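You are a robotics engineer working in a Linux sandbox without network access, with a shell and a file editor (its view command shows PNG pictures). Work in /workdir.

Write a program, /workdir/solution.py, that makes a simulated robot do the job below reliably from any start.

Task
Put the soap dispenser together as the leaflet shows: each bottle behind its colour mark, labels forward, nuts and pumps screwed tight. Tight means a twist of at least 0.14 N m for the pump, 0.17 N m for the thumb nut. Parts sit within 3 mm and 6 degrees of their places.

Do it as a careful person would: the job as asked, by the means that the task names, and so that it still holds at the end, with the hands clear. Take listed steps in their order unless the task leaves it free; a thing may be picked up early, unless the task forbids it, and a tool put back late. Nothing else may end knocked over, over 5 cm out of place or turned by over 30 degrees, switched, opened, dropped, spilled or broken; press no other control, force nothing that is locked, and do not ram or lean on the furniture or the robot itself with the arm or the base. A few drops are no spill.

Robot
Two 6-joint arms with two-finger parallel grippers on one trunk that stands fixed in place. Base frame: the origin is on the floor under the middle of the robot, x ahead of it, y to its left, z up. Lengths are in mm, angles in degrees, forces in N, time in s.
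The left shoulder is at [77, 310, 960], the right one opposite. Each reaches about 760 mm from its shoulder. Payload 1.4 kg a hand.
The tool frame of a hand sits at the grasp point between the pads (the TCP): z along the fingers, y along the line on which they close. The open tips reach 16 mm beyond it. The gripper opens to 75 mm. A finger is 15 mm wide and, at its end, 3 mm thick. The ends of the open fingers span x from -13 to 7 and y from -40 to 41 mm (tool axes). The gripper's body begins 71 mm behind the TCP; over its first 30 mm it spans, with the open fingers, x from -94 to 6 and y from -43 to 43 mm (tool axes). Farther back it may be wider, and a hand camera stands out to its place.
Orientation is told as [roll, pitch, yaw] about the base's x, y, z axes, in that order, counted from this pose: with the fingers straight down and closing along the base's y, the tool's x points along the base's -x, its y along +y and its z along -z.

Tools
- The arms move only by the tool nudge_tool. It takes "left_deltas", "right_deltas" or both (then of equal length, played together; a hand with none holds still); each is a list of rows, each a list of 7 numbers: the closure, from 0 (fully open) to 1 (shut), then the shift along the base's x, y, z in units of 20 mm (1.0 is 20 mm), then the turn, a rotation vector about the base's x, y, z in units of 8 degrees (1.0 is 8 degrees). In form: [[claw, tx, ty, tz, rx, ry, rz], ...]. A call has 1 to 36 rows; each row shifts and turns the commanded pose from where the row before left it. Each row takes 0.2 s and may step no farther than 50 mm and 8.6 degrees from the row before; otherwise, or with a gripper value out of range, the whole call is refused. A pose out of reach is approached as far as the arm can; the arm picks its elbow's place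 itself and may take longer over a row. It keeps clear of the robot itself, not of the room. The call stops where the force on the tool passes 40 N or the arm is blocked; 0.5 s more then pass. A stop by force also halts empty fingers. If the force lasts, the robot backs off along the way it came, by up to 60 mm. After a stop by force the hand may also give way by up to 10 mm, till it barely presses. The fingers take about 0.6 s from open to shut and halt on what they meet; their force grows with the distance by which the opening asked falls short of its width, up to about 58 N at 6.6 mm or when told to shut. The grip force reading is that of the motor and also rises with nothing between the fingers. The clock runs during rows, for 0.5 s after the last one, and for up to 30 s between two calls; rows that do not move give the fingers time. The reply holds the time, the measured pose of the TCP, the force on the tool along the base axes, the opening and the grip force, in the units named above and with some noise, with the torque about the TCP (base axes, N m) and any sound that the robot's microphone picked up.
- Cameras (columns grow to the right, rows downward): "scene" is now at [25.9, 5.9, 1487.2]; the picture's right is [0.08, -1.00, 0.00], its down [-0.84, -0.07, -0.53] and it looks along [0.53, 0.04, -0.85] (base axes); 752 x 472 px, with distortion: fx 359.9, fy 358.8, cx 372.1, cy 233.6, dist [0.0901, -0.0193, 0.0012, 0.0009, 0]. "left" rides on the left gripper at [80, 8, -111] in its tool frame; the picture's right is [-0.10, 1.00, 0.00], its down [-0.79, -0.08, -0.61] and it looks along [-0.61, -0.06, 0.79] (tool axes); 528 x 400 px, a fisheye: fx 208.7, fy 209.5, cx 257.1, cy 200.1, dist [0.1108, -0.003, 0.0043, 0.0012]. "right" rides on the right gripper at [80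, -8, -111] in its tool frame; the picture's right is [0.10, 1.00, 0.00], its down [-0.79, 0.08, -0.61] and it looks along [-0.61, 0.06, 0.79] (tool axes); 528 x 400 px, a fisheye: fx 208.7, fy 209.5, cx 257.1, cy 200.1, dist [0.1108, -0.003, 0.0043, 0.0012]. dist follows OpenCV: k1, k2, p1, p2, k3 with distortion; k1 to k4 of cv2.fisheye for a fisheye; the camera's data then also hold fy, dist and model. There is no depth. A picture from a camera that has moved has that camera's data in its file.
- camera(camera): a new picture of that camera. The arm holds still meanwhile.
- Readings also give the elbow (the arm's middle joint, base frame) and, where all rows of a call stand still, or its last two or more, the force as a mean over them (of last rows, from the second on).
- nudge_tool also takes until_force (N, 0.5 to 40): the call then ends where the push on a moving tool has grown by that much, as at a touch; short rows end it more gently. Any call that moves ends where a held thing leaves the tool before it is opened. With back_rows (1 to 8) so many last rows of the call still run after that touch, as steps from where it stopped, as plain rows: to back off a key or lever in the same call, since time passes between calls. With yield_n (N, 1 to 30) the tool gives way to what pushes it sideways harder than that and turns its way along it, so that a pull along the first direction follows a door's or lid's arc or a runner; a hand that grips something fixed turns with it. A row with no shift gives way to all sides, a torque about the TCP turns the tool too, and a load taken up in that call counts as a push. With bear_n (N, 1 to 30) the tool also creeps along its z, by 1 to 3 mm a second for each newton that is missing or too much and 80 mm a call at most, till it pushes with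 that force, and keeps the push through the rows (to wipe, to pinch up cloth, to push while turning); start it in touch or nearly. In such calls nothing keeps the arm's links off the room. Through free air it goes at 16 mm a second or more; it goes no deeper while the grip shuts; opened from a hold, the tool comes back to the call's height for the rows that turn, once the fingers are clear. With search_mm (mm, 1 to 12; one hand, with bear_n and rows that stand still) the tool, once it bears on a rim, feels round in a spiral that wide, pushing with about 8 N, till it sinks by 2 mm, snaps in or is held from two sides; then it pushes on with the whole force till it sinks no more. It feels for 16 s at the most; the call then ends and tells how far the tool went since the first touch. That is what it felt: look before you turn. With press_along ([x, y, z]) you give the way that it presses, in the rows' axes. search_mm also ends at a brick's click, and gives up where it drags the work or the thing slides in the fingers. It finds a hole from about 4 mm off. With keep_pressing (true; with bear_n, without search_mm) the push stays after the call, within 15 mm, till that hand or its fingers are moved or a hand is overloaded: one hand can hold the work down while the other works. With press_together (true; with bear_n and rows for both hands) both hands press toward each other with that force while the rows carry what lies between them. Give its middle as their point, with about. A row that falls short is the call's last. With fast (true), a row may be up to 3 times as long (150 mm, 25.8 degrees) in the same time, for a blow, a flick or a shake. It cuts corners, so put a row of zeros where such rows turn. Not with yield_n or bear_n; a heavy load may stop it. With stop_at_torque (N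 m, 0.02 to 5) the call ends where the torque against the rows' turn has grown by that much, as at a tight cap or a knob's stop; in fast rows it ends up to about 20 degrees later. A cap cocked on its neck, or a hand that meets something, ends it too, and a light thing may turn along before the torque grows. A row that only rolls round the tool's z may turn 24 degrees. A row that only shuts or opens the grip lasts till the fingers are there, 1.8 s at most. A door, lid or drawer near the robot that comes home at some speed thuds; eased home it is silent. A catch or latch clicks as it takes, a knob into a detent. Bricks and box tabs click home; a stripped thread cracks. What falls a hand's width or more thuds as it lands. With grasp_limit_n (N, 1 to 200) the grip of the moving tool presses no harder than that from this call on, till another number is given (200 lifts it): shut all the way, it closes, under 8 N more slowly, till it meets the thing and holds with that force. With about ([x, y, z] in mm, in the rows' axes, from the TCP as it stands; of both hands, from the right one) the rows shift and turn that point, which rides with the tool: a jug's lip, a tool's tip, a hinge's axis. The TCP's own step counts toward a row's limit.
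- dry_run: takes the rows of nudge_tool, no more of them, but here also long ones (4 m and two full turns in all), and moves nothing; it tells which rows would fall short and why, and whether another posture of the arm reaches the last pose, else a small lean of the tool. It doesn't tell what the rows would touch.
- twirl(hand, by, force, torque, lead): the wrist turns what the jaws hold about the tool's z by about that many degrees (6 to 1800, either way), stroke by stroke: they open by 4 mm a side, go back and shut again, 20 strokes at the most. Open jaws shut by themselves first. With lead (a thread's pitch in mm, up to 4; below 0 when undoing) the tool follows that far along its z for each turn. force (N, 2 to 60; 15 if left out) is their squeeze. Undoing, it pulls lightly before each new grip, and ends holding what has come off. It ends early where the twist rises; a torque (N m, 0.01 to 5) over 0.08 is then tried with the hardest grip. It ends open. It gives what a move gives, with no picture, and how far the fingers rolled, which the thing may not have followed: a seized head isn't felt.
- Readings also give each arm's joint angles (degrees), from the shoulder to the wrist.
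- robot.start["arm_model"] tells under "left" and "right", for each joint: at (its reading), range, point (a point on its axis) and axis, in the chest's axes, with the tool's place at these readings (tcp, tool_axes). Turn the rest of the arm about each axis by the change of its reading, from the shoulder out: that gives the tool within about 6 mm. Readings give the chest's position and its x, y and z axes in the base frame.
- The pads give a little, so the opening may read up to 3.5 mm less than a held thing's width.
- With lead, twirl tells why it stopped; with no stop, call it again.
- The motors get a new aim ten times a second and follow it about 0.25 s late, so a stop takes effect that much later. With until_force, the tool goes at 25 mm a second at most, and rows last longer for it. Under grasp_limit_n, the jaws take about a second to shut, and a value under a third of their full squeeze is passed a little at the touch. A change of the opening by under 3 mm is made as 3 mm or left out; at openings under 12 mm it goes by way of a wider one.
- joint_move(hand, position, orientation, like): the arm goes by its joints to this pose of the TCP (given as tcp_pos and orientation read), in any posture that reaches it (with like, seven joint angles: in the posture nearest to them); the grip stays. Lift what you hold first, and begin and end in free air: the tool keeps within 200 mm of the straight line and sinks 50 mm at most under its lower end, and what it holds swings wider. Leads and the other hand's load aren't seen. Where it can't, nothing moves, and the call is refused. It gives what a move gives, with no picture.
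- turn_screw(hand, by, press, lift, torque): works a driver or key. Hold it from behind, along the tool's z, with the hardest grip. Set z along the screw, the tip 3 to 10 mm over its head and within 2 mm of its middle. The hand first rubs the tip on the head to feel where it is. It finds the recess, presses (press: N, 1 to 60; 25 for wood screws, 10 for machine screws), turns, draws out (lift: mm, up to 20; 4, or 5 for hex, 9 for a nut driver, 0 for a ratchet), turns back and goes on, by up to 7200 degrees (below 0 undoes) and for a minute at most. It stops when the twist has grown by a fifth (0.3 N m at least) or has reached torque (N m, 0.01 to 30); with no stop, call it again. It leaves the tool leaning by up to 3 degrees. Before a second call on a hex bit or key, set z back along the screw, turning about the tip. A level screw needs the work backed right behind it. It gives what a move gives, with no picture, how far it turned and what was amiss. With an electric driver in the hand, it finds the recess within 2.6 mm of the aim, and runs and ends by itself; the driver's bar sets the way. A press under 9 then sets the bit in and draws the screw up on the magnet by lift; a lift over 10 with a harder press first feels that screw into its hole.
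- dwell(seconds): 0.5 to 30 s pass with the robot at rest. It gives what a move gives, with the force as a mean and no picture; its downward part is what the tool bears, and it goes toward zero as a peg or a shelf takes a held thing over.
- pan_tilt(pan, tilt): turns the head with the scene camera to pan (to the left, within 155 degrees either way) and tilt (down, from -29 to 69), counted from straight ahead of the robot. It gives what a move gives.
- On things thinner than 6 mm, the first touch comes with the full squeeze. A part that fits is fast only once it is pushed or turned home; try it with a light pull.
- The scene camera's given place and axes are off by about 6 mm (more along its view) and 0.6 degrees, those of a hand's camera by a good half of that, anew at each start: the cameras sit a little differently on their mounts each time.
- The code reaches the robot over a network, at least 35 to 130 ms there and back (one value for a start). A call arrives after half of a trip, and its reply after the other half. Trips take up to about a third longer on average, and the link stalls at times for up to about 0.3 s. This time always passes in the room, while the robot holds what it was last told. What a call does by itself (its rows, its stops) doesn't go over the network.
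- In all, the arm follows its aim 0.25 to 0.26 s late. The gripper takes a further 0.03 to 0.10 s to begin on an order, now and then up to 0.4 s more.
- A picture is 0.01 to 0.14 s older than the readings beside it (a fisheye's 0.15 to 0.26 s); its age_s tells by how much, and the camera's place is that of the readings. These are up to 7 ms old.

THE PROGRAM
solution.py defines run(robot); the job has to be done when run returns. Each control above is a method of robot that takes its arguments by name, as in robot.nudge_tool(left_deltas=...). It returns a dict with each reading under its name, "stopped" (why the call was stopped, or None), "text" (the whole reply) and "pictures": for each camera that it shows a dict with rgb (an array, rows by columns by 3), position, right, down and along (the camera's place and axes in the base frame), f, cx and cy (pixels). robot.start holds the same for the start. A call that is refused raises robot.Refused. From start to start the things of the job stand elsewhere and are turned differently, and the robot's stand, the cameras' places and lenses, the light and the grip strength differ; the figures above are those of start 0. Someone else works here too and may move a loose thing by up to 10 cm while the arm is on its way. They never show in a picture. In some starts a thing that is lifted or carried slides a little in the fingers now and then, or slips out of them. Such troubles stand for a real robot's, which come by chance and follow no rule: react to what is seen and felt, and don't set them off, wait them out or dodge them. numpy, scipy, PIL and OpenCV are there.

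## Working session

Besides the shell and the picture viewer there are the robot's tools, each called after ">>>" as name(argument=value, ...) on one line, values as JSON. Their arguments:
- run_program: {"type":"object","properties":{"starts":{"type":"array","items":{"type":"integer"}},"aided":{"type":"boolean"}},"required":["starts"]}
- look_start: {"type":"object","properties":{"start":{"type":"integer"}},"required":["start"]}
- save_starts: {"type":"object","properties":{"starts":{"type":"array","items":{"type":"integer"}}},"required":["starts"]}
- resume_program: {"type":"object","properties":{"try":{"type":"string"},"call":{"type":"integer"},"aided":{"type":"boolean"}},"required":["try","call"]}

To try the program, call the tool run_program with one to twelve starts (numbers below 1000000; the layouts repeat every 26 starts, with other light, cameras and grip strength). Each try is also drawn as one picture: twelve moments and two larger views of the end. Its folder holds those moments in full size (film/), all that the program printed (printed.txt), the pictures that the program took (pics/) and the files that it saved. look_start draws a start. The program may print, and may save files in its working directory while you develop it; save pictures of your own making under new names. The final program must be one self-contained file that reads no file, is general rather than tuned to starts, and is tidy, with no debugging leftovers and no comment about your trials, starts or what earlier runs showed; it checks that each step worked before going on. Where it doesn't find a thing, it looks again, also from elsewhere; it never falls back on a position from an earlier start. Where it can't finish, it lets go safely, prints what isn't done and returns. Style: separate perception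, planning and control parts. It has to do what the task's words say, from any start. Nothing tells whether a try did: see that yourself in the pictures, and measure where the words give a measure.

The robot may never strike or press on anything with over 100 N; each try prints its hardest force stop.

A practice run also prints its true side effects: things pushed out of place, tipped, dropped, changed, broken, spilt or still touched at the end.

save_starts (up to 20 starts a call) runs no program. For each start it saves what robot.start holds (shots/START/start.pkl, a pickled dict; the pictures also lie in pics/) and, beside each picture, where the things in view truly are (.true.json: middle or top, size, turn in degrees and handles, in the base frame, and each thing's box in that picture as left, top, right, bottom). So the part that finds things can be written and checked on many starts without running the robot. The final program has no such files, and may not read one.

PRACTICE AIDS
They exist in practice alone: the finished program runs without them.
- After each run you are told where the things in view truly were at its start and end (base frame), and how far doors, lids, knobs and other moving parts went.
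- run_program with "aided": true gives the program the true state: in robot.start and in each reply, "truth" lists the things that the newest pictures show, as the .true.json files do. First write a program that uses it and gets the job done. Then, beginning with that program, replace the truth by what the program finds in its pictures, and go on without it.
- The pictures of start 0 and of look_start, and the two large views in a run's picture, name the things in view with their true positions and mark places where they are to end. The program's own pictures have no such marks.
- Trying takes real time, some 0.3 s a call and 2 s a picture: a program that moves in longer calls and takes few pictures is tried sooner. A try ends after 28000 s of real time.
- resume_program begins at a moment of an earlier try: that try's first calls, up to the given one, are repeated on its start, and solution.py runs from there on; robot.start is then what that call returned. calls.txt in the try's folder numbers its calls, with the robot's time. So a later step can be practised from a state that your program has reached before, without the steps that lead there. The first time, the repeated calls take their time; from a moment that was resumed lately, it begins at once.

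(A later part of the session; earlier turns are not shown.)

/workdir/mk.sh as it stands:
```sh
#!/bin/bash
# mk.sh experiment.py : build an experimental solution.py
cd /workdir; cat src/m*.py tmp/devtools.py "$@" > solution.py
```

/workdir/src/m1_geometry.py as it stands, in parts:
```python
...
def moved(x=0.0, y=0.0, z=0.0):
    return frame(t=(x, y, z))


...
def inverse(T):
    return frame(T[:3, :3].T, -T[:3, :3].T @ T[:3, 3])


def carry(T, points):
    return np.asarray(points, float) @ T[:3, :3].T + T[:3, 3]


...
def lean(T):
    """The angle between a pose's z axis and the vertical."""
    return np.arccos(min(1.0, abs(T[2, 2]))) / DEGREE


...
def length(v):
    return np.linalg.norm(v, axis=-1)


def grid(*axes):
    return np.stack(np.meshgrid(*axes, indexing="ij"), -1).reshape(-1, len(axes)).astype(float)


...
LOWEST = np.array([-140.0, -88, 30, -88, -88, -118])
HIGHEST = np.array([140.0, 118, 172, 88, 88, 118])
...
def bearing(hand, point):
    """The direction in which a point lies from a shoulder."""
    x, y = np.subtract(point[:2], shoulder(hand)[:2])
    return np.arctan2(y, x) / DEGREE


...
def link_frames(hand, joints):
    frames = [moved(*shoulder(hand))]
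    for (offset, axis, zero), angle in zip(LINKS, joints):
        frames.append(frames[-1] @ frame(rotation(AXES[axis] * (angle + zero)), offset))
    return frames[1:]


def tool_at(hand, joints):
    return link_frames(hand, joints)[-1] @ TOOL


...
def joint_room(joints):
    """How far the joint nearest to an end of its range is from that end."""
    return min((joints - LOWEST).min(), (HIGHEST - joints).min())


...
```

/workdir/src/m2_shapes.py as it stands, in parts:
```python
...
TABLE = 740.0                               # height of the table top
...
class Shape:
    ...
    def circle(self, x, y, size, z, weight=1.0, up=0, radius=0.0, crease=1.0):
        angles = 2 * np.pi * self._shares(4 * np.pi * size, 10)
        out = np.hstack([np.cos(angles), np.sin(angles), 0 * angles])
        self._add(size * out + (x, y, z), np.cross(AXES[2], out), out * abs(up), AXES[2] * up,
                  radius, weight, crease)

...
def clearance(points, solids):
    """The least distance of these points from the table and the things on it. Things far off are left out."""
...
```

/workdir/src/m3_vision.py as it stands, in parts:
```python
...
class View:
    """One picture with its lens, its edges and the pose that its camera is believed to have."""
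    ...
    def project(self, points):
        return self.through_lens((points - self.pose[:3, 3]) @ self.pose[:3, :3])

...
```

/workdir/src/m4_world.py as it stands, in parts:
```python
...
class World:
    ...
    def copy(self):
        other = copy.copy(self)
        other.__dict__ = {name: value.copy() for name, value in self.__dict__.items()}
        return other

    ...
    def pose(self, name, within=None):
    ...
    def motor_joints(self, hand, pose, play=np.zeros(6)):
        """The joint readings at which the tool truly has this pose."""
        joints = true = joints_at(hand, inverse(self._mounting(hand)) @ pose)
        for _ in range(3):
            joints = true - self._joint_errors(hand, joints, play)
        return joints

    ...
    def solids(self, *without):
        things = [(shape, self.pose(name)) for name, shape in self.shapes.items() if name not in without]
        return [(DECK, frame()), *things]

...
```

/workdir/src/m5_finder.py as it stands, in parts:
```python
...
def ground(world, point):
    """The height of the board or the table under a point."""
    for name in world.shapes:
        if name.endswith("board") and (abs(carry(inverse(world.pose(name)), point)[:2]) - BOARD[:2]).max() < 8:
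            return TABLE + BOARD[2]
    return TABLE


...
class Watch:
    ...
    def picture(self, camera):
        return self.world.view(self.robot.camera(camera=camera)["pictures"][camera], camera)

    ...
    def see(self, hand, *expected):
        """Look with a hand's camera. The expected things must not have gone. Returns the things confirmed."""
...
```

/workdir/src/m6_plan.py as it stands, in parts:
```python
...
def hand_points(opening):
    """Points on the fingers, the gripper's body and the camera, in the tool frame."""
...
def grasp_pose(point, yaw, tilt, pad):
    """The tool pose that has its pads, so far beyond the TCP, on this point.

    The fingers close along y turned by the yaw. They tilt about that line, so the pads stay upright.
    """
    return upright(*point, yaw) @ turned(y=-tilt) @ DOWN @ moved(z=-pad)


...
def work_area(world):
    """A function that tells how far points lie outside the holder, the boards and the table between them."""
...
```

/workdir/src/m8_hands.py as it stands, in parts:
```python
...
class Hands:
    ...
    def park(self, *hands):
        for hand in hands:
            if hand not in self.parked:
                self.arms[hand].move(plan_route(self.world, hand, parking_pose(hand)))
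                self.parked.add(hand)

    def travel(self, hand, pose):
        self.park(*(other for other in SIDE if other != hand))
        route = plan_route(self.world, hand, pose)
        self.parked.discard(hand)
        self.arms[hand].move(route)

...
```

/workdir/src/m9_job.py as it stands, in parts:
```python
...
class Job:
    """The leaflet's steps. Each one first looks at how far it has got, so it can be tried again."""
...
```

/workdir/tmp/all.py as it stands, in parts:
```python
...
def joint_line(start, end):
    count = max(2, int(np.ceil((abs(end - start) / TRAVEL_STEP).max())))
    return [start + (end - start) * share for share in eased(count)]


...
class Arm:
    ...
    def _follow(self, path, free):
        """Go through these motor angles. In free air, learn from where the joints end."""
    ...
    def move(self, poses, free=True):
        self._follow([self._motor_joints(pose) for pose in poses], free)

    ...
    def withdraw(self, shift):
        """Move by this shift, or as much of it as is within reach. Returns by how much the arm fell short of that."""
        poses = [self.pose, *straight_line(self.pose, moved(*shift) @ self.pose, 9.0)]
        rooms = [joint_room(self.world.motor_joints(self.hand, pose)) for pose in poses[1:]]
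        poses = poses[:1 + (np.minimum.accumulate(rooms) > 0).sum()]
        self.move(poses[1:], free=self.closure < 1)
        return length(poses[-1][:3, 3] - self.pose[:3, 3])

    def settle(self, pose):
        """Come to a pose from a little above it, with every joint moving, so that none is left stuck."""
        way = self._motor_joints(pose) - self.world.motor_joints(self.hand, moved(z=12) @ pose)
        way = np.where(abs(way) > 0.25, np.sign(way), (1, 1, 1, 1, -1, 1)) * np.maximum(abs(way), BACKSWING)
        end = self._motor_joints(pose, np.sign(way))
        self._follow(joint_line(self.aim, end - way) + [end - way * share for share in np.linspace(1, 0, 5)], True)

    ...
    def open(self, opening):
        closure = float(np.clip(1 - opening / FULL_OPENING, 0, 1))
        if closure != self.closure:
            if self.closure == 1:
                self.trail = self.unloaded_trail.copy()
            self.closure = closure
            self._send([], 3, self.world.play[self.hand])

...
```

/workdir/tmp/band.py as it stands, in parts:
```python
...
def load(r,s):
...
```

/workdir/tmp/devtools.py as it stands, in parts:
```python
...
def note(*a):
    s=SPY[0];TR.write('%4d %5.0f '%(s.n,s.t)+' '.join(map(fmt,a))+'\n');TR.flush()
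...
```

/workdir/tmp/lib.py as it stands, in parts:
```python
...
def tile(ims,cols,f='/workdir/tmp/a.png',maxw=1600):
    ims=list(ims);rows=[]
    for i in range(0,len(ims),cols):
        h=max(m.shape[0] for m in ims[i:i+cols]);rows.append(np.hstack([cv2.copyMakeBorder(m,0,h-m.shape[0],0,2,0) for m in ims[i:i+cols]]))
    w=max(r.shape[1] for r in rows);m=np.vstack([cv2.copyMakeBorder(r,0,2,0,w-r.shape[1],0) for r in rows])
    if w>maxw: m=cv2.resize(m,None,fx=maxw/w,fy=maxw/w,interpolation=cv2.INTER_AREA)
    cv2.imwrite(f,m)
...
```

```bash
cd /workdir; cat src/m1_geometry.py | sed -n 1,186p; ls dev tmp | tr '\n' ' ' | head -c 3000; ls runs/036_start36/film | head -20
```

```text
"""Put the soap dispenser together.

The file has four parts: geometry, perception, control and planning. Lengths are in mm, angles
in degrees, and a pose is a 4 x 4 matrix.

Perception matches outline models of the parts to the pictures. One Kalman filter holds the
parts' poses together with the errors of both arms and all three cameras, so every picture also
calibrates the robot. Control moves the soft arms with their joint friction allowed for. Planning
picks grasps and places within reach, goes through the leaflet's steps and checks each of them.
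"""
import contextlib
import copy
import itertools
from collections import namedtuple

import cv2
import numpy as np


class Trouble(Exception):
    """A step did not work out."""


# ==================================================================================================
# Geometry
# ==================================================================================================

AXES = np.eye(3)
DEGREE = np.pi / 180


def rotation(vector):
    return cv2.Rodrigues(np.asarray(vector, float) * DEGREE)[0]


def turn_vector(R):
    return cv2.Rodrigues(np.ascontiguousarray(R[:3, :3]))[0].ravel() / DEGREE


def frame(R=AXES, t=(0, 0, 0)):
    T = np.eye(4)
    T[:3, :3], T[:3, 3] = R, t
    return T


def moved(x=0.0, y=0.0, z=0.0):
    return frame(t=(x, y, z))


def turned(x=0.0, y=0.0, z=0.0):
    return frame(rotation((x, y, z)))


def upright(x, y, z, yaw=0.0):
    return frame(rotation((0, 0, yaw)), (x, y, z))


def inverse(T):
    return frame(T[:3, :3].T, -T[:3, :3].T @ T[:3, 3])


def carry(T, points):
    return np.asarray(points, float) @ T[:3, :3].T + T[:3, 3]


def blend(A, B, share):
    """The pose that lies this share of the way from A to B."""
    R = rotation(share * turn_vector(B[:3, :3] @ A[:3, :3].T)) @ A[:3, :3]
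    return frame(R, A[:3, 3] + share * (B[:3, 3] - A[:3, 3]))


def about(point, T):
    """A turn made about a point instead of the origin."""
    return moved(*point) @ T @ inverse(moved(*point))


def heading(T):
    return np.arctan2(T[1, 0], T[0, 0]) / DEGREE


def lean(T):
    """The angle between a pose's z axis and the vertical."""
    return np.arccos(min(1.0, abs(T[2, 2]))) / DEGREE


def wrap(angle, period=360.0):
    return (angle + period / 2) % period - period / 2


def length(v):
    return np.linalg.norm(v, axis=-1)


def grid(*axes):
    return np.stack(np.meshgrid(*axes, indexing="ij"), -1).reshape(-1, len(axes)).astype(float)


def eased(count):
    """Shares of a move, one for each row, that start and end gently."""
    t = np.arange(1, count + 1) / count
    return 0.4 * t + 0.6 * t * t * (3 - 2 * t)


# The six joints are: swing, shoulder, elbow, wrist pitch, wrist roll and spin.
SIDE = {"left": 1.0, "right": -1.0}
LOWEST = np.array([-140.0, -88, 30, -88, -88, -118])
HIGHEST = np.array([140.0, 118, 172, 88, 88, 118])
LINKS = (((0, 0, 0), 2, 0), ((20, 0, 0), 1, 0), ((0, 0, 264), 1, -90),
         ((245, 0, 60), 1, -90), ((0, 0, -74), 0, 0), ((0, 0, 0), 2, 0))
MASSES = ((1, 1.4, (0, 0, 130)), (2, 1.0, (120, 0, 50)), (3, 0.45, (0, 0, -55)), (5, 1.0, (-5, 0, -65)))
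DOWN = frame(np.diag([-1.0, 1.0, -1.0]))
TOOL = moved(-44, 0, -166.3) @ DOWN


def shoulder(hand):
    return np.array([60.0, 300 * SIDE[hand], 960.0])


def bearing(hand, point):
    """The direction in which a point lies from a shoulder."""
    x, y = np.subtract(point[:2], shoulder(hand)[:2])
    return np.arctan2(y, x) / DEGREE


def nearest_hand(point):
    return "left" if point[1] > 0 else "right"


def link_frames(hand, joints):
    frames = [moved(*shoulder(hand))]
    for (offset, axis, zero), angle in zip(LINKS, joints):
        frames.append(frames[-1] @ frame(rotation(AXES[axis] * (angle + zero)), offset))
    return frames[1:]


def tool_at(hand, joints):
    return link_frames(hand, joints)[-1] @ TOOL


def joints_at(hand, pose):
    """The joint angles for a tool pose. Out of reach, the elbow's angle falls below its range."""
    wrist = moved(*-shoulder(hand)) @ pose @ inverse(TOOL)
    swing = np.arctan2(wrist[1, 3], wrist[0, 3]) / DEGREE
    B = turned(z=-swing) @ wrist
    pitch, roll, spin = np.array([np.arctan2(B[0, 2], B[2, 2]), np.arcsin(np.clip(-B[1, 2], -1, 1)),
                                  np.arctan2(B[1, 0], B[1, 1])]) / DEGREE
    x, _, z = B[:3, 3] - (20, 0, 0) + rotation((0, pitch, 0)) @ (0, 0, 74)
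    upper, fore = 264.0, np.hypot(245, 60)
    bend = np.arccos(np.clip((x * x + z * z - upper ** 2 - fore ** 2) / (2 * upper * fore), -1, 1))
    lift = (np.arctan2(x, z) - np.arctan2(fore * np.sin(bend), upper + fore * np.cos(bend))) / DEGREE
    elbow = (bend + np.arctan2(60, 245)) / DEGREE
    return np.array([swing, lift, elbow, pitch - lift - elbow + 180, roll, spin])


def joint_axes(frames):
    """A point on each joint's axis, and its direction."""
    return (np.array([T[:3, 3] for T in frames]),
            np.array([T[:3, link[1]] for T, link in zip(frames, LINKS)]))


def weight_torques(frames):
    """The torque (N m) that the arm's own weight puts on each joint."""
    points, axes = joint_axes(frames)
    torques = np.zeros(6)
    for link, mass, middle in MASSES:
        lever = carry(frames[link], middle) - points
        torques[:link + 1] += (mass * 9.81e-3 * (lever[:, 0] * axes[:, 1] - lever[:, 1] * axes[:, 0]))[:link + 1]
    return torques


def joint_room(joints):
    """How far the joint nearest to an end of its range is from that end."""
    return min((joints - LOWEST).min(), (HIGHEST - joints).min())


def orientation(tool):
    """A tool's roll, pitch and yaw as the robot tells them."""
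    R = tool @ DOWN
    return np.array([np.arctan2(R[2, 1], R[2, 2]) / DEGREE, -np.arcsin(R[2, 0]) / DEGREE, heading(R)])


def read_pose(reply, hand):
    roll, pitch, yaw = reply[hand + "_orientation"]
    return moved(*reply[hand + "_tcp_pos"]) @ turned(z=yaw) @ turned(y=pitch) @ turned(x=roll) @ DOWN


dev: base.py cam.py e1.py kin.py vis.py  tmp: a.png all.py armdata.pkl b.png band.py band2.py band3.py band4.py band5.py bg.py blob.py c1.py c2.py c3.py collar.py common.py crop.py dbg.pkl dbg.py devtools.py dims.pkl dims_1.5.pkl dims_2.2.pkl drop.py e1.py e10.py e11.py e12.py e13.py e14.py e15.py e16.py e17.py e18.py e2.py e20.py e21.py e22.py e3.py e4.py e5.py e6.py e7.py e8.py e9.py ed.py f1.py f1.txt f2.py f2.txt f3.py f4.py f5.py f6.py f7.py f_plate.png f_pump.png fa.txt fake.py fake2.py fb.txt feeds.py fingers.pkl fs.py fs2.py g1.pkl g1.py g2.pkl gone.py gone2.py h1.py hold_poses.pkl hold_poses2.pkl kin1.py kin2.py l2.py lay.py lg.py lib.py m0.png m12.png m18.png m24.png m6.png mk1.py mont.py moves.py nm.py nutv.py o.py o1 o1.py o2 o2.py ortho.py panf.py panm.py panm2.py panm3.py panonly.py panv.py poses3.pkl poses4.pkl poses4_1.5.pkl poses4_2.2.pkl r1.py rect.py s1.txt s2.txt s26.jpg s27.jpg s28.jpg s29.jpg s30.jpg s31.jpg s32.jpg s33.jpg s34.jpg s35.jpg s36.jpg s37.jpg shapes0.py sheet.py slides.py src_old src_old2 src_old3 src_old4 st0.py st1.py still.py surv.py t.py t1.py t2.py t2a.txt t2b.txt t3.py t3a.txt t3b.txt t4.py t5.py tones.pkl tones.py tones2.py tr.py v.sh views.pkl w26.pkl w27.pkl w28.pkl w29.pkl w30.pkl w31.pkl w32.pkl w33.pkl w34.pkl w35.pkl w36.pkl w37.pkl x.py z.py 00_0s.png
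01_230s.png
02_709s.png
03_1146s.png
04_1597s.png
05_1723s.png
06_2023s.png
07_2239s.png
08_2577s.png
09_2730s.png
10_2932s.png
11_3158s.png
```

View /workdir/runs/036_start36/film/04_1597s.png

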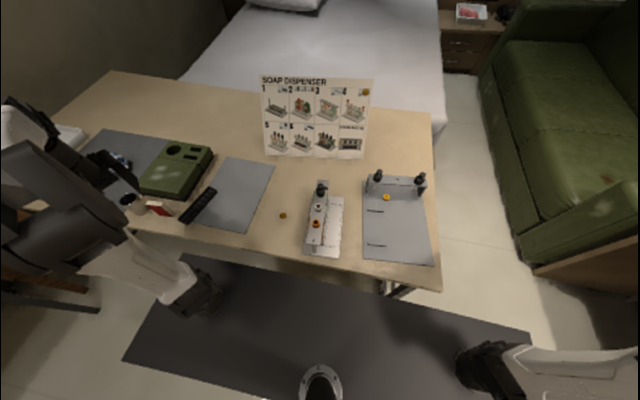

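```bash
cd /workdir; cat > tmp/e23.py <<'E'
def experiment(J):
    W,H=J.world,J.hands;hand='right';arm=H.arms[hand];rng=np.random.default_rng(0)
    # touch test
    beyond=work_area(W)
    for tilt,side in ((55,0),(64,0),(72,0)):
        best=None
        for spot in grid(np.arange(330,560,15),np.arange(-250,150,15),[TABLE]):
          for dy in (-20,0,20):
            T=grasp_pose(spot+(0,0,30),bearing(hand,spot)+dy,tilt,0)
            if joint_room(W.motor_joints(hand,T))<8: continue
            P=carry(T,hand_points(42));cam=P[-50:]
            if beyond(P).max()>0 or len({ground(W,p) for p in cam[::4]})>1: continue
            P[:,2]=np.maximum(P[:,2],TABLE+30)
            c=clearance(P,W.solids())
            if best is None or c>best[0]: best=c,T,ground(W,cam.mean(0))
        if best is None: note('no spot',tilt);continue
        c,T,g=best;note('touch',tilt,c,T[:3,3],g)
        arm.open(42);H.travel(hand,moved(z=60)@T);J.watch.see(hand)
        arm.settle(moved(z=40)@T)
        for z in range(36,-28,-4):
            arm.move([moved(z=z+2)@T,moved(z=z)@T],free=False)
            P=arm.pose;note('  z',z,'tcp over ground',P[2,3]-g,'lag',P[2,3]-T[2,3]-z,'tilt',lean(P),'F',np.array(arm.reply[hand+'_force']))
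            if P[2,3]-T[2,3]-z>12: break
        arm.withdraw((0,0,70))
    H.park('left','right')
    eye=W.pose('scene camera')[:3,3];c=[]
    for _ in range(60000):
        j=rng.uniform(LOWEST+8,HIGHEST-8);T=tool_at(hand,j);p=T[:3,3]
        if not(260<p[0]<380 and -200<p[1]<60 and 1000<p[2]<1200): continue
        s=carry(T,(40,0,-90))-eye;c.append((abs(s@T[:3,1])/length(s),j))
    c.sort(key=lambda x:-x[0])
    for a,j in [x for x in c if link_frames(hand,x[1])[2][2,3]>1000][:3]:
        note('pose',a,j);arm._follow(joint_line(arm.aim,j),True);v=J.watch.picture('scene')
        pickle.dump((PICS[id(v)],v.pose,arm.pose),open('hand_%d.pkl'%SPY[0].n,'wb'))
_steps=Job.steps
Job.steps=lambda J:_steps(J)[:1]+[('experiment',lambda:experiment(J))]
TRIES=1
E
./mk.sh tmp/e23.py
```

```text
(no output)
```

>>> run_program(starts=[36], aided=true)

```text
start 36: the program ran to its end; ended at 142 s after 54 calls; force stops 0; side effects: none; picture: runs/037_start36/film.png
truly, at the start (base frame, mm): dispenser holder middle [424.0, 174.0, 798.0], turned 28.0 degrees; shampoo refill bottle middle [553.0, 381.0, 806.0], turned -92.0 degrees; conditioner refill bottle middle [511.0, 492.0, 806.0], turned -92.0 degrees; body wash refill bottle middle [448.0, 384.0, 806.0], turned -92.0 degrees; lock plate middle [395.0, -109.0, 763.0], turned 6.0 degrees; drip pan middle [358.0, 536.0, 757.0], turned 166.0 degrees; pump middle [539.0, -90.0, 813.0], turned -84.0 degrees; pump middle [546.0, -159.0, 813.0], turned -84.0 degrees; pump middle [553.0, -229.0, 813.0], turned -84.0 degrees; thumb nut middle [379.0, -219.0, 756.0], turned 140.0 degrees; thumb nut middle [471.0, -224.0, 756.0], turned -15.0 degrees; note block middle [308.0, 635.0, 780.0],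 turned -86.0 degrees; bottle board middle [450.0, 439.0, 744.0], turned -92.0 degrees; steel cup middle [308.0, 730.0, 777.0], turned -90.0 degrees; green caddy middle [485.0, 680.0, 772.0], turned -90.0 degrees; pump board middle [437.0, -170.0, 780.0], turned -84.0 degrees
truly, at the end (base frame, mm): dispenser holder middle [424.0, 174.0, 798.0], turned 28.0 degrees; shampoo refill bottle middle [553.0, 381.0, 806.0], turned -92.0 degrees; conditioner refill bottle middle [511.0, 492.0, 806.0], turned -92.0 degrees; body wash refill bottle middle [448.0, 384.0, 806.0], turned -92.0 degrees; lock plate middle [395.0, -109.0, 763.0], turned 6.0 degrees; drip pan middle [358.0, 536.0, 757.0], turned 166.0 degrees; pump middle [539.0, -90.0, 813.0], turned -84.0 degrees; pump middle [546.0, -159.0, 813.0], turned -84.0 degrees; pump middle [553.0, -229.0, 813.0], turned -84.0 degrees; thumb nut middle [379.0, -219.0, 756.0], turned 140.0 degrees; thumb nut middle [471.0, -224.0, 756.0], turned -15.0 degrees; note block middle [308.0, 635.0, 780.0], turned -86.0 degrees; steel cup middle [308.0, 730.0, 777.0], turned -90.0 degrees; bottle board middle [450.0, 439.0, 744.0], turned -92.0 degrees; green caddy middle [485.0, 680.0, 772.0], turned -90.0 degrees
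Could not experiment: the right arm was stopped: stopped in row 4 (right hand): the arm was blocked (hand on something outside); the commanded pose is now the measured one.
Not done: experiment
```

```bash
cd /workdir; grep -v see runs/037_start36/trace.txt | cut -c1-170
```

```text
   0     0 == find the parts
   4     9 search holder T(424.0 174.0 798 y28 t0) err(-8.4 -10.1 0.0 y-0 l0)
   4     9 search pump board 
   4     9 search bottle board T(147.4 221.8 4 y-120 t0) err(-3.3 -2.6 0.0 y-0 l0)
   4     9 search plate T(-158.5 -236.3 23 y-22 t0) err(3.7 2.6 0.0 y-0 l0)
   4     9 search pan T(111.7 350.6 17 y138 t0) err(-2.7 -5.5 0.5 y0 l0)
   4     9 search first pump T(-75.3 -416.4 73 y-112 t0) err(2.8 5.2 0.3 y0 l0)
   4     9 search second pump T(-22.4 -287.1 73 y-112 t0) err(2.4 3.8 0.3 y1 l0)
   4     9 search third pump T(-48.6 -351.3 73 y-112 t0) err(2.5 3.7 0.3 y1 l0)
   4     9 search orange bottle T(211.1 122.2 66 y-120 t0) err(-3.7 -0.9 0.0 y3 l0)
   4     9 search green bottle T(119.8 174.2 66 y-120 t0) err(-2.0 -2.0 0.0 y-1 l0)
   4     9 search white bottle T(226.1 239.9 66 y-120 t0) err(-2.9 -2.2 0.0 y-0 l0)
   4     9 search first nut T(-224.2 -325.9 16 y112 t0) err(3.9 2.9 0.5 y0 l0)
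   4     9 search second nut T(-145.4 -373.5 16 y-43 t0) err(3.2 3.9 0.5 y0 l0)
   4     9       holder on None T(424.0 174.0 798 y28 t0) err(-6.1 -6.9 0.0 y-0 l0)  
   4     9 travel right
   6    37 JOINTMOVE
   7    37       holder on None T(424.0 174.0 798 y28 t0) err(-6.2 -7.1 0.0 y-1 l0)  
   7    37 travel right
   9    42       holder on None T(424.0 174.0 798 y28 t0) err(-6.3 -6.7 0.0 y-1 l0)  
   9    42 travel left
  12    54       holder on None T(424.0 174.0 798 y28 t0) err(-5.8 -6.2 0.0 y-1 l0)  
  12    54 travel left
  14    60       holder on None T(424.0 174.0 798 y28 t0) err(-5.7 -6.2 0.0 y-1 l0)  
  14    60 == done find the parts T(424.0 174.0 798 y28 t0) err(-5.7 -6.2 0.0 y-1 l0) | holder T(424.0 174.0 798 y28 t0) err(-5.7 -6.2 0.0 y-1 l0)
  14    60 == experiment
  14    60 touch 55 30.0 [435.  35. 770.] 740.0
  15    64 travel right
  19    79       holder on None T(424.0 174.0 798 y28 t0) err(-6.4 -6.0 0.0 y-0 l0)  
  20    82   settle miss [-0.2 -0.9  0.6] [ 0.   0.  -0.1]
  21    84   z 36 tcp over ground 66.86 lag 0.86 tilt 55.19 F [0.7 1.1 2. ]
  22    85   z 32 tcp over ground 62.06 lag 0.06 tilt 54.98 F [-0.8  1.1  1.3]
  23    86   z 28 tcp over ground 57.42 lag -0.58 tilt 54.88 F [-0.7 -0.1  1.6]
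  24    88   z 24 tcp over ground 54.42 lag 0.42 tilt 54.99 F [ 0.3 -0.2  1. ]
  25    89   z 20 tcp over ground 51.02 lag 1.02 tilt 55.11 F [-0.1  0.3  1.5]
  26    91   z 16 tcp over ground 46.02 lag 0.02 tilt 55.0 F [-0.4  0.6  2.7]
  27    92   z 12 tcp over ground 41.29 lag -0.71 tilt 54.9 F [-0.9  0.5  2.9]
  28    93   z 8 tcp over ground 35.95 lag -2.05 tilt 54.61 F [-1.   0.4  1. ]
  29    95   z 4 tcp over ground 31.63 lag -2.37 tilt 54.51 F [-0.3 -0.4  2.1]
  30    96   z 0 tcp over ground 28.78 lag -1.22 tilt 54.73 F [-0.2 -0.1  1.3]
  31    97   z -4 tcp over ground 23.81 lag -2.19 tilt 54.53 F [-0.5 -0.4  2.8]
  32    99   z -8 tcp over ground 21.32 lag -0.68 tilt 54.7 F [-3.1 -2.8  3.4]
  33   100   z -12 tcp over ground 18.56 lag 0.56 tilt 54.8 F [-2.1 -2.1  1.8]
  34   102   z -16 tcp over ground 15.47 lag 1.47 tilt 54.91 F [-2.8 -1.   1.5]
  35   103   z -20 tcp over ground 14.26 lag 4.26 tilt 55.0 F [-4.3 -3.   5.6]
  36   104   z -24 tcp over ground 13.84 lag 7.84 tilt 55.5 F [-5.2 -3.8  5.8]
  37   107 touch 64 30.0 [435.  35. 770.] 740.0
  37   107 travel right
  39   111       holder on None T(424.0 174.0 798 y28 t0) err(-6.5 -5.9 0.0 y-0 l0)  
  40   114   settle miss [-1.8 -0.7 -0.3] [ 0.1  0.2 -0.1]
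  41   116   z 36 tcp over ground 64.88 lag -1.12 tilt 63.62 F [-0.9 -0.5  2.7]
  42   117   z 32 tcp over ground 59.28 lag -2.72 tilt 63.51 F [0.7 0.1 1.8]
  43   118   z 28 tcp over ground 54.99 lag -3.01 tilt 63.3 F [-1.3 -1.2  3.2]
  44   120   z 24 tcp over ground 54.58 lag 0.58 tilt 64.06 F [-1.8 -1.2  2.3]
  45   121   z 20 tcp over ground 50.95 lag 0.95 tilt 64.17 F [-2.  -1.8  2.4]
  46   122   z 16 tcp over ground 45.01 lag -0.99 tilt 63.93 F [-2.2 -1.9  2.3]
  47   124   z 12 tcp over ground 42.4 lag 0.4 tilt 64.05 F [-1.5 -2.2  2.2]
  48   125   z 8 tcp over ground 37.96 lag -0.04 tilt 63.93 F [-2.4 -2.8  2.3]
  49   126   z 4 tcp over ground 37.43 lag 3.43 tilt 64.03 F [-3.8 -3.1  6. ]
  50   128 STOP nudge_tool stopped in row 4 (right hand): the arm was blocked (hand on something outside); the commanded pose is now the measured one
  50   128 clear
  52   131 JOINTMOVE
  54   142 == FAILED experiment T(424.0 174.0 798 y28 t0) err(-6.5 -5.9 0.0 y-0 l0) | holder T(424.0 174.0 798 y28 t0) err(-6.5 -5.9 0.0 y-0 l0)
  54   142 END holder T(424.0 174.0 798 y28 t0) err(-6.5 -5.9 0.0 y-0 l0)
  54   142 END pump board 
  54   142 END bottle board T(147.4 221.8 4 y-120 t0) err(-0.8 -0.0 0.0 y0 l0)
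  54   142 END plate T(-158.5 -236.3 23 y-22 t0) err(1.8 1.3 0.0 y-0 l0)
  54   142 END pan T(111.7 350.6 17 y138 t0) err(0.1 -1.1 0.5 y-0 l0)
  54   142 END first pump T(-75.3 -416.4 73 y-112 t0) err(2.2 1.8 0.3 y1 l0)
  54   142 END second pump T(-22.4 -287.1 73 y-112 t0) err(2.0 1.7 0.3 y2 l0)
  54   142 END third pump T(-48.6 -351.3 73 y-112 t0) err(2.0 1.2 0.3 y2 l0)
  54   142 END orange bottle T(211.1 122.2 66 y-120 t0) err(-0.2 0.5 0.0 y1 l0)
  54   142 END green bottle T(119.8 174.2 66 y-120 t0) err(-0.1 -0.1 0.0 y-0 l0)
  54   142 END white bottle T(226.1 239.9 66 y-120 t0) err(0.3 0.3 0.0 y-1 l0)
  54   142 END first nut T(-224.2 -325.9 16 y112 t0) err(2.1 1.2 0.5 y0 l0)
  54   142 END second nut T(-145.4 -373.5 16 y-43 t0) err(1.9 1.7 0.5 y0 l0)
```

```bash
cd /workdir; sed -i 's/for tilt,side in ((55,0),(64,0),(72,0)):/for tilt,side in ():/' tmp/e23.py; ./mk.sh tmp/e23.py
```

```text
(no output)
```

>>> run_program(starts=[36])

```text
start 36: the program ran to its end; ended at 83 s after 22 calls; force stops 0; side effects: none; picture: runs/038_start36/film.png
truly, at the start (base frame, mm): dispenser holder middle [424.0, 174.0, 798.0], turned 28.0 degrees; shampoo refill bottle middle [553.0, 381.0, 806.0], turned -92.0 degrees; conditioner refill bottle middle [511.0, 492.0, 806.0], turned -92.0 degrees; body wash refill bottle middle [448.0, 384.0, 806.0], turned -92.0 degrees; lock plate middle [395.0, -109.0, 763.0], turned 6.0 degrees; drip pan middle [358.0, 536.0, 757.0], turned 166.0 degrees; pump middle [539.0, -90.0, 813.0], turned -84.0 degrees; pump middle [546.0, -159.0, 813.0], turned -84.0 degrees; pump middle [553.0, -229.0, 813.0], turned -84.0 degrees; thumb nut middle [379.0, -219.0, 756.0], turned 140.0 degrees; thumb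 nut middle [471.0, -224.0, 756.0], turned -15.0 degrees; note block middle [308.0, 635.0, 780.0], turned -86.0 degrees; bottle board middle [450.0, 439.0, 744.0], turned -92.0 degrees; steel cup middle [308.0, 730.0, 777.0], turned -90.0 degrees; green caddy middle [485.0, 680.0, 772.0], turned -90.0 degrees; pump board middle [437.0, -170.0, 780.0], turned -84.0 degrees
truly, at the end (base frame, mm): dispenser holder middle [424.0, 174.0, 798.0], turned 28.0 degrees; shampoo refill bottle middle [553.0, 381.0, 806.0], turned -92.0 degrees; conditioner refill bottle middle [511.0, 492.0, 806.0], turned -92.0 degrees; body wash refill bottle middle [448.0, 384.0, 806.0], turned -92.0 degrees; lock plate middle [395.0, -109.0, 763.0], turned 6.0 degrees; drip pan middle [358.0, 536.0, 757.0], turned 166.0 degrees; pump middle [539.0, -90.0, 813.0], turned -84.0 degrees; pump middle [546.0, -159.0, 813.0], turned -84.0 degrees; pump middle [553.0, -229.0, 813.0], turned -84.0 degrees; thumb nut middle [379.0, -219.0, 756.0], turned 140.0 degrees; thumb nut middle [471.0, -224.0, 756.0], turned -15.0 degrees; note block middle [308.0, 635.0, 780.0], turned -86.0 degrees; steel cup middle [308.0, 730.0, 777.0], turned -90.0 degrees; green caddy middle [485.0, 680.0, 772.0], turned -90.0 degrees; bottle board middle [450.0, 439.0, 744.0], turned -92.0 degrees; pump board middle [437.0, -170.0, 780.0], turned -84.0 degrees
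The dispenser is put together.
```

```bash
cd /workdir; cat > tmp/c2.py <<'E'
exec(open('/workdir/tmp/lib.py').read())
ims=[]
for f in sorted(glob.glob('/workdir/runs/038_start36/hand_*.pkl')):
    pic,P,T=pickle.load(open(f,'rb'));v=View(pic,'scene camera');v.pose=P
    xs=np.arange(-130,140,.5);zs=np.arange(-240,30,.5);G=grid(zs,xs,[0])[:,[1,2,0]];uv=v.project(carry(T,G)).reshape(len(zs),len(xs),2).astype(np.float32)
    im=cv2.remap(pic['rgb'][...,::-1].copy(),uv[...,0],uv[...,1],cv2.INTER_CUBIC);im=(255*(im/255.)**.55).astype(np.uint8)
    for x,y,z in hand_points(42): cv2.circle(im,(int((x+130)*2),int((z+240)*2)),2,(0,0,255),-1)
    for x in range(-120,140,20):
        for z in range(-240,30,20): cv2.circle(im,((x+130)*2,(z+240)*2),1,(0,255,255),-1)
    cv2.circle(im,((80+130)*2,(240-111)*2),4,(0,255,0),-1)
    print((inverse(T)@P)[:3,3]);ims.append(im)
tile(ims,3,maxw=1700)
E
python3 tmp/c2.py
```

```text
[  23.18  546.11 -101.35]
[  96.81  528.   -104.63]
[ 33.83 490.95 -69.36]
```

View /workdir/tmp/a.png

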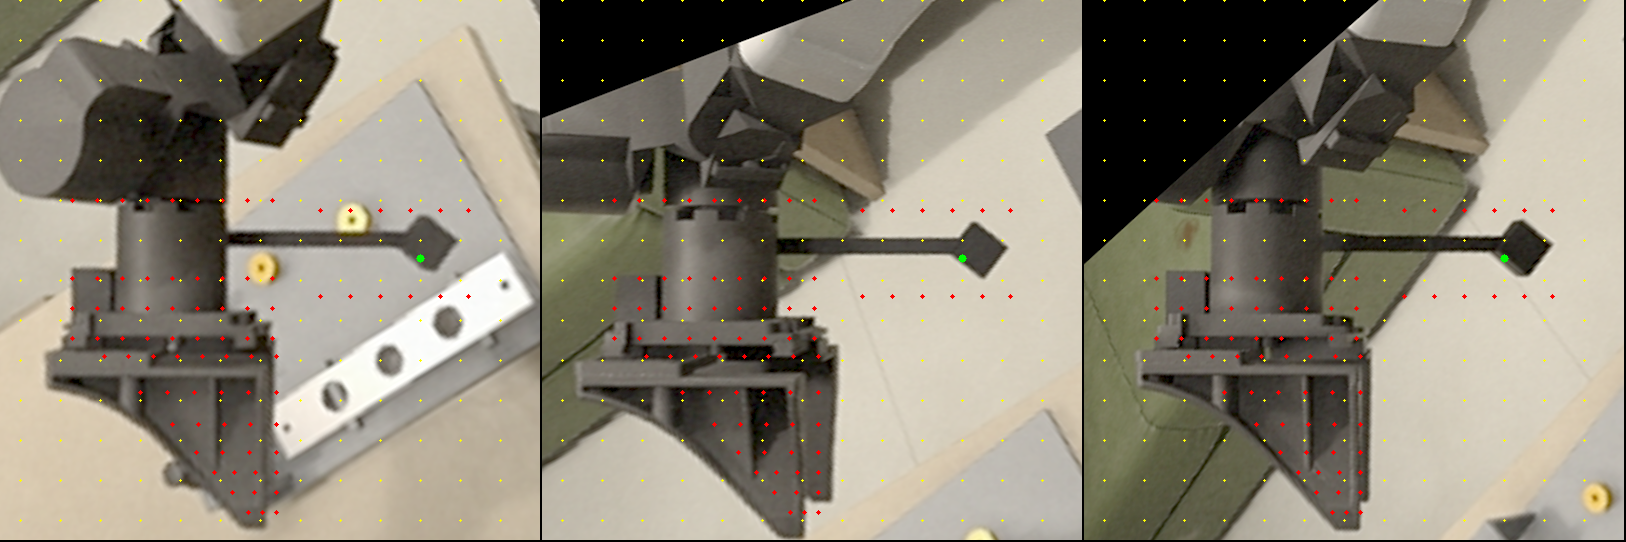

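```bash
cd /workdir; grep -n "TROUBLE\|FAILED\|DROP\|drop" runs/036_start31/trace.txt | cut -c1-170 | head -20; echo; grep -n "TROUBLE\|FAILED\|DROP" runs/036_start27/trace.txt | cut -c1-170 | head -40; cat tmp/drop.py tmp/e22.py
```

```text
158: 102   270 TROUBLE in travel the left arm was stopped: stopped in row 7 (left hand): the held thing left the tool; the commanded pose is now the measured one
271: 190   514 TROUBLE in fit_plate injected drop
298: 212   602 TROUBLE in grip a finger met something on its way down to the plate
316: 223   634 TROUBLE in grip a finger met something on its way down to the plate
337: 236   668 TROUBLE in grip a finger met something on its way down to the plate
339: 239   682 == FAILED put the lock plate on T(-41.7 -90.1 2 y-4 t0) err(0.5 -0.6 -0.9 y-0 l0) | holder T(340.0 104.0 798 y6 t0) err(-3.8 -3.9 0.0 y-1 l0)

196: 123   288 TROUBLE in fit_plate injected drop
223: 144   376 TROUBLE in shut_on the fingers did not close on the plate
242: 158   414 TROUBLE in shut_on the fingers did not close on the plate
348: 240   624 TROUBLE in fit_nut injected drop
382: 266   712 TROUBLE in see the first nut is not where it was
484: 344   916 TROUBLE in fit_nut injected drop
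558: 397  1040 TROUBLE in fit_pump injected drop
632: 463  1442 TROUBLE in locate the first pump is nowhere to be seen
691: 511  1756 TROUBLE in locate the first pump is nowhere to be seen
752: 560  2062 TROUBLE in locate the first pump is nowhere to be seen
754: 562  2099 == FAILED screw the first pump on T(-11.3 243.4 18 y9 t101) err(-27.7 -216.3 197.0 y0 l0) | holder T(379.0 88.0 798 y-72 t0) err(-5.7 -6.8 0.0 y-1 l0)
777: 576  2130 TROUBLE in fit_pump injected drop
892: 646  2385 TROUBLE in locate the orange bottle is nowhere to be seen
978: 693  2544 TROUBLE in locate the orange bottle is nowhere to be seen
1064: 740  2700 TROUBLE in locate the orange bottle is nowhere to be seen
1067: 743  2712 == FAILED screw the second pump on T(-49.8 21.4 108 y79 t0) err(-0.3 0.0 0.2 y1 l0) | holder T(379.0 88.0 798 y-72 t0) err(-5.3 -6.6 0.0 y-1 l0)
1087: 756  2737 TROUBLE in fit_pan injected drop
# practice only: let parts fall on purpose
TRIES=4
RNG=[None]
def _rng():
    if RNG[0] is None: RNG[0]=np.random.default_rng(int(abs(np.sum(SPY[0].start['left_tcp_pos'])*10+np.sum(SPY[0].start['pictures']['scene']['rgb'][::50,::50]))))
    return RNG[0]
_bring=Hands.bring;_feed=Hands.feed;LATER=set()
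def bring(s,hand,name,pose):
    if name in PENDING:
        r=_rng();PENDING.remove(name)
        if r.uniform()<HOVER and name!='pan': LATER.add(name)
        else:
            s.park(*(o for o in SIDE if o!=hand));route=plan_route(s.world,hand,pose@s.world.pose(hand,name));arm=s.arms[hand]
            k=int(r.integers(1,max(2,len(route)-1)));arm.move(route[:k]);arm.closure=1-min(75,s.kinds[name].opening+8)/75;arm.trail=arm.unloaded_trail.copy()
            arm.move((route[k:]+route[-1:]*3)[:3]);note('INJECTED',name,k,len(route),arm.pose[:3,3]);s.kinds[name]=s.kinds[name]._replace(width=500);raise Trouble('injected drop')
    _bring(s,hand,name,pose)
def feed(s,hand,name,seat,points,feed_):
    if name in LATER:
        LATER.remove(name);s.arms[hand].open(min(75,s.kinds[name].opening+8));note('INJECTED at hover',name);s.kinds[name]=s.kinds[name]._replace(width=500);raise Trouble('injected drop')
    _feed(s,hand,name,seat,points,feed_)
Hands.bring=bring;Hands.feed=feed
_clear=Hands.clear
def clear(s):
    _clear(s)
    for n,k in s.kinds.items():
        if k.width==500: s.kinds[n]=kind_of(n)
Hands.clear=clear
HOVER=.2
PENDING={'plate','first nut','second nut','first pump','second pump','pan'}
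Screwing.point=lambda s,g:None
Screwing.tighten=lambda s:None
_steps=Job.steps
Job.steps=lambda s:[x for i,x in enumerate(_steps(s)) if i not in (10,12)]
_att=Job.attempt
Job.attempt=lambda s,*a:_att(s,*a) or a[0].startswith(('screw','put the drip'))
TRIES=4
```

```bash
cd /workdir; sed -n 285,298p runs/036_start31/trace.txt | cut -c1-150; echo; sed -n 210,262p runs/036_start27/trace.txt | grep -v "see [slr]\|settle" | cut -c1-150; echo; sed -n 355,400p runs/036_start27/trace.txt | grep -v "settle" | cut -c1-160
```

```text
 204   556 plan plate left w 42.0 tilt 0.0 at take 0.0 at place 0.0 rating -8.73 cost 0.0 0s
 204   556 take plate
 204   556 grip plate
 205   588 travel left
 207   593   see l holder:0.78/0.37/0.72 pubo:0.62/0.33/0.57 whbo:0.60/0.10/0.54 finu:0.80/1.00/0.76 senu:0.60/1.00/0.55 orbo:0.66/0.45/0.65 plate:0.7
 207   593       plate on None T(-41.7 -90.1 2 y-4 t0) err(0.4 -0.3 -0.8 y-0 l0)  
 207   593 line_up left left 1.8 plate
 208   596   settle miss [-1.  -1.6 -0.6] [0.1 0.  0. ]
 209   599   settle miss [-0.1  0.3 -0.9] [ 0.   0.1 -0.2]
 210   599   see l holder:0.75/0.35/0.65 pubo:0.66/0.27/0.60 finu:0.77/1.00/0.72 senu:0.59/0.84/0.52 orbo:0.66/0.26/0.62 plate:0.77/0.90/0.73
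 210   599       plate on None T(-41.7 -90.1 2 y-4 t0) err(0.5 -0.5 -0.8 y-0 l0)  
 212   602 JOINTMOVE
 212   602   slide miss [-1.1 -0.5 15.1] [ 0.3  0.1 -0.4] F [ 2.8 -0.9 12.3]
 212   602 TROUBLE in grip a finger met something on its way down to the plate

 137   332 plan plate NONE 0s
 137   332 plan plate left w 38.0 tilt 10.0 at take 12.02 at place 10.0 rating -30.16 cost 6.72 1s
 137   332 take plate
 137   332 grip plate
 138   364 travel left
 140   368       plate on holder T(4.9 -42.3 18 y2 t180) err(-0.9 0.8 0.2 y-0 l2)  
 140   368 line_up left left 1.8 plate
 142   371       plate on holder T(4.9 -42.3 18 y2 t180) err(-0.9 0.8 0.2 y-0 l1)  
 143   374   slide miss [ 0.1 -0.3  1.2] [ 0.2 -0.1 -0.1] F [-0.7 -0.2  1.8]
 143   374 shut_on left plate 40
 144   376 TROUBLE in shut_on the fingers did not close on the plate
 144   376 clear
 150   392       plate on holder T(6.1 -41.6 18 y2 t180) err(-2.0 0.2 0.3 y-0 l1)  
 150   392       plate on holder T(6.1 -41.6 18 y2 t180) err(-1.9 0.2 0.4 y-0 l1)  
 150   392 plan plate NONE 0s
 150   392 plan plate left w 38.0 tilt 10.0 at take 11.18 at place 10.0 rating -31.22 cost 6.73 1s
 150   392 take plate
 150   392 grip plate
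 151   396 travel left
 154   407       plate on holder T(6.1 -41.6 18 y2 t180) err(-0.8 0.5 0.3 y-1 l1)  
 154   407 line_up left left 1.8 plate
 156   410       plate on holder T(6.1 -41.6 18 y2 t180) err(-0.8 0.4 0.3 y-1 l1)  
 157   413   slide miss [ 0.1 -0.7  0.8] [-0.1 -0.   0.1] F [-0.7 -0.3  1.2]
 157   413 shut_on left plate 40
 158   414 TROUBLE in shut_on the fingers did not close on the plate
 158   414 clear
 164   431       plate on holder T(8.0 -42.2 18 y2 t180) err(-2.5 1.0 0.3 y-1 l1)  
 164   431       plate on holder T(8.0 -42.2 18 y2 t180) err(-2.4 0.9 0.3 y-1 l1)  
 164   431 plan plate NONE 0s
 164   431 plan plate left w 38.0 tilt 10.0 at take 11.03 at place 10.0 rating -31.65 cost 6.75 1s
 164   431 take plate
 164   431 grip plate
 165   434 travel left
 168   446       plate on holder T(8.0 -42.2 18 y2 t180) err(-1.0 0.6 0.3 y-1 l1)  
 168   446 line_up left left 1.8 plate
 170   449       plate on holder T(8.0 -42.2 18 y2 t180) err(-0.9 0.6 0.3 y-1 l1)  
 171   451   slide miss [ 0.4 -2.1  1. ] [-0.1  0.  -0.2] F [ 0.  -0.3  1.4]
 171   451 shut_on left plate 40
 172   453   opening 33.6
 172   453 lift left plate

 249   649   see l holder:0.76/0.52/0.66 pubo:0.78/0.34/0.78 bobo:0.79/0.28/0.73 pan:0.82/0.92/0.80 thpu:0.63/0.53/0.56 orbo:0.55/0.16/0.28 whbo:0.83/0.10/0.83 
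 249   649 travel left
 251   654   see l holder:0.73/0.39/0.71 pubo:0.81/0.17/0.79 bobo:0.84/0.64/0.84 pan:0.86/0.93/0.85
 251   654 travel left
 253   659   see l holder:0.78/0.43/0.75 pubo:0.85/0.15/0.85 bobo:0.66/0.23/0.65 pan:0.83/0.32/0.82 orbo:0.79/0.52/0.75 plate:0.86/0.37/0.86
 253   659 find_stray first nut 4 rating 0.07 11s
 253   659 stray first nut False  
 253   659 travel left
 255   670   see l holder:0.83/0.45/0.77 pubo:0.78/0.67/0.77 bobo:0.54/0.13/0.42 pan:0.80/0.41/0.68 fipu:0.64/0.79/0.63 sepu:0.62/0.80/0.57 thpu:0.71/0.86/0.70 
 255   670 travel left
 258   681   see l holder:0.79/0.37/0.76 pubo:0.68/0.18/0.64 bobo:0.85/0.25/0.84 pan:0.73/0.21/0.55 thpu:0.82/0.27/0.78 orbo:0.79/0.68/0.76 grbo:0.81/0.76/0.80 
 258   681 find_stray first nut 6 rating 0.12 7s
 258   681 stray first nut False  
 261   698   see s holder:0.68/0.68/0.60 pubo:0.79/0.94/0.77 bobo:0.84/0.95/0.82 pan:0.86/1.00/0.83 fipu:0.70/0.96/0.65 sepu:0.71/0.95/0.65 thpu:0.70/0.96/0.63 
 261   698 search first nut T(-73.9 298.7 12 y117 t90) err(5.0 -5.9 -4.5 y0 l0)
 261   698   see s holder:0.68/0.68/0.60 pubo:0.79/0.94/0.77 bobo:0.84/0.95/0.82 pan:0.86/1.00/0.83 fipu:0.70/0.96/0.65 sepu:0.71/0.95/0.66 thpu:0.70/0.96/0.63 
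 261   698       first nut on None T(-73.9 298.7 12 y117 t90) err(4.9 -6.0 -4.5 y0 l0)  
 261   698 plan first nut left w 24.0 tilt 30.0 at take 30.0 at place 30.0 rating -12.1 cost 0.0 0s
 261   698 take first nut
 261   698 grip first nut
 262   702 travel left
 264   709   see l bobo:0.76/0.17/0.65 finu:0.43/1.00/0.37
 264   709       first nut on None T(-73.9 298.7 12 y117 t90) err(4.3 -6.6 -4.5 y0 l0)  
 264   709 line_up left left 1.8 first nut
 266   712   see l bobo:0.62/0.16/0.38 !finu:0.34/1.00/0.32
 266   712       first nut on None T(-73.9 298.7 12 y117 t90) err(4.3 -6.6 -4.5 y0 l0)  
 266   712 TROUBLE in see the first nut is not where it was
 266   712 clear
 269   722   see s holder:0.68/0.68/0.60 pubo:0.79/0.94/0.77 bobo:0.84/0.95/0.82 pan:0.86/1.00/0.85 fipu:0.69/0.96/0.64 sepu:0.71/0.95/0.65 thpu:0.69/0.96/0.63 
 269   722       first nut on None T(-73.9 298.7 12 y117 t90) err(4.4 -6.5 -4.5 y0 l0)  
 269   722 lose first nut
 269   722   see s holder:0.68/0.68/0.60 pubo:0.79/0.94/0.77 bobo:0.84/0.95/0.82 pan:0.86/1.00/0.85 fipu:0.70/0.96/0.65 sepu:0.70/0.95/0.65 thpu:0.69/0.96/0.63 
 270   722   see s holder:0.67/0.68/0.59 pubo:0.79/0.94/0.77 bobo:0.84/0.95/0.82 pan:0.86/1.00/0.85 fipu:0.70/0.96/0.65 sepu:0.71/0.95/0.65 thpu:0.70/0.96/0.63 
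 270   722 travel left
 273   732   see l bobo:0.82/0.50/0.79
 273   732 travel left
 275   738   see l holder:0.82/0.23/0.75 bobo:0.85/0.56/0.85 pan:0.85/0.75/0.85 orbo:0.81/0.64/0.79 plate:0.81/0.32/0.78
 275   738 travel left
 277   744   see l holder:0.76/0.26/0.71 pubo:0.74/0.56/0.71 bobo:0.81/0.49/0.79 fipu:0.67/0.87/0.64 sepu:0.69/0.84/0.64 thpu:0.64/0.83/0.59 orbo:0.79/0.71/0.77
 277   744 find_stray first nut 4 rating 0.64 11s
 277   744 stray first nut True None T(-73.9 298.7 12 y117 t90) err(2.2 0.1 0.2 y-0 l90)
 277   744 plan first nut NONE 0s
 277   744 plan first nut left w 24.0 tilt 50.0 at take 40.0 at place 40.0 rating -16.61 cost 83.99 1s
 277   744 take first nut
 277   744 grip first nut
```

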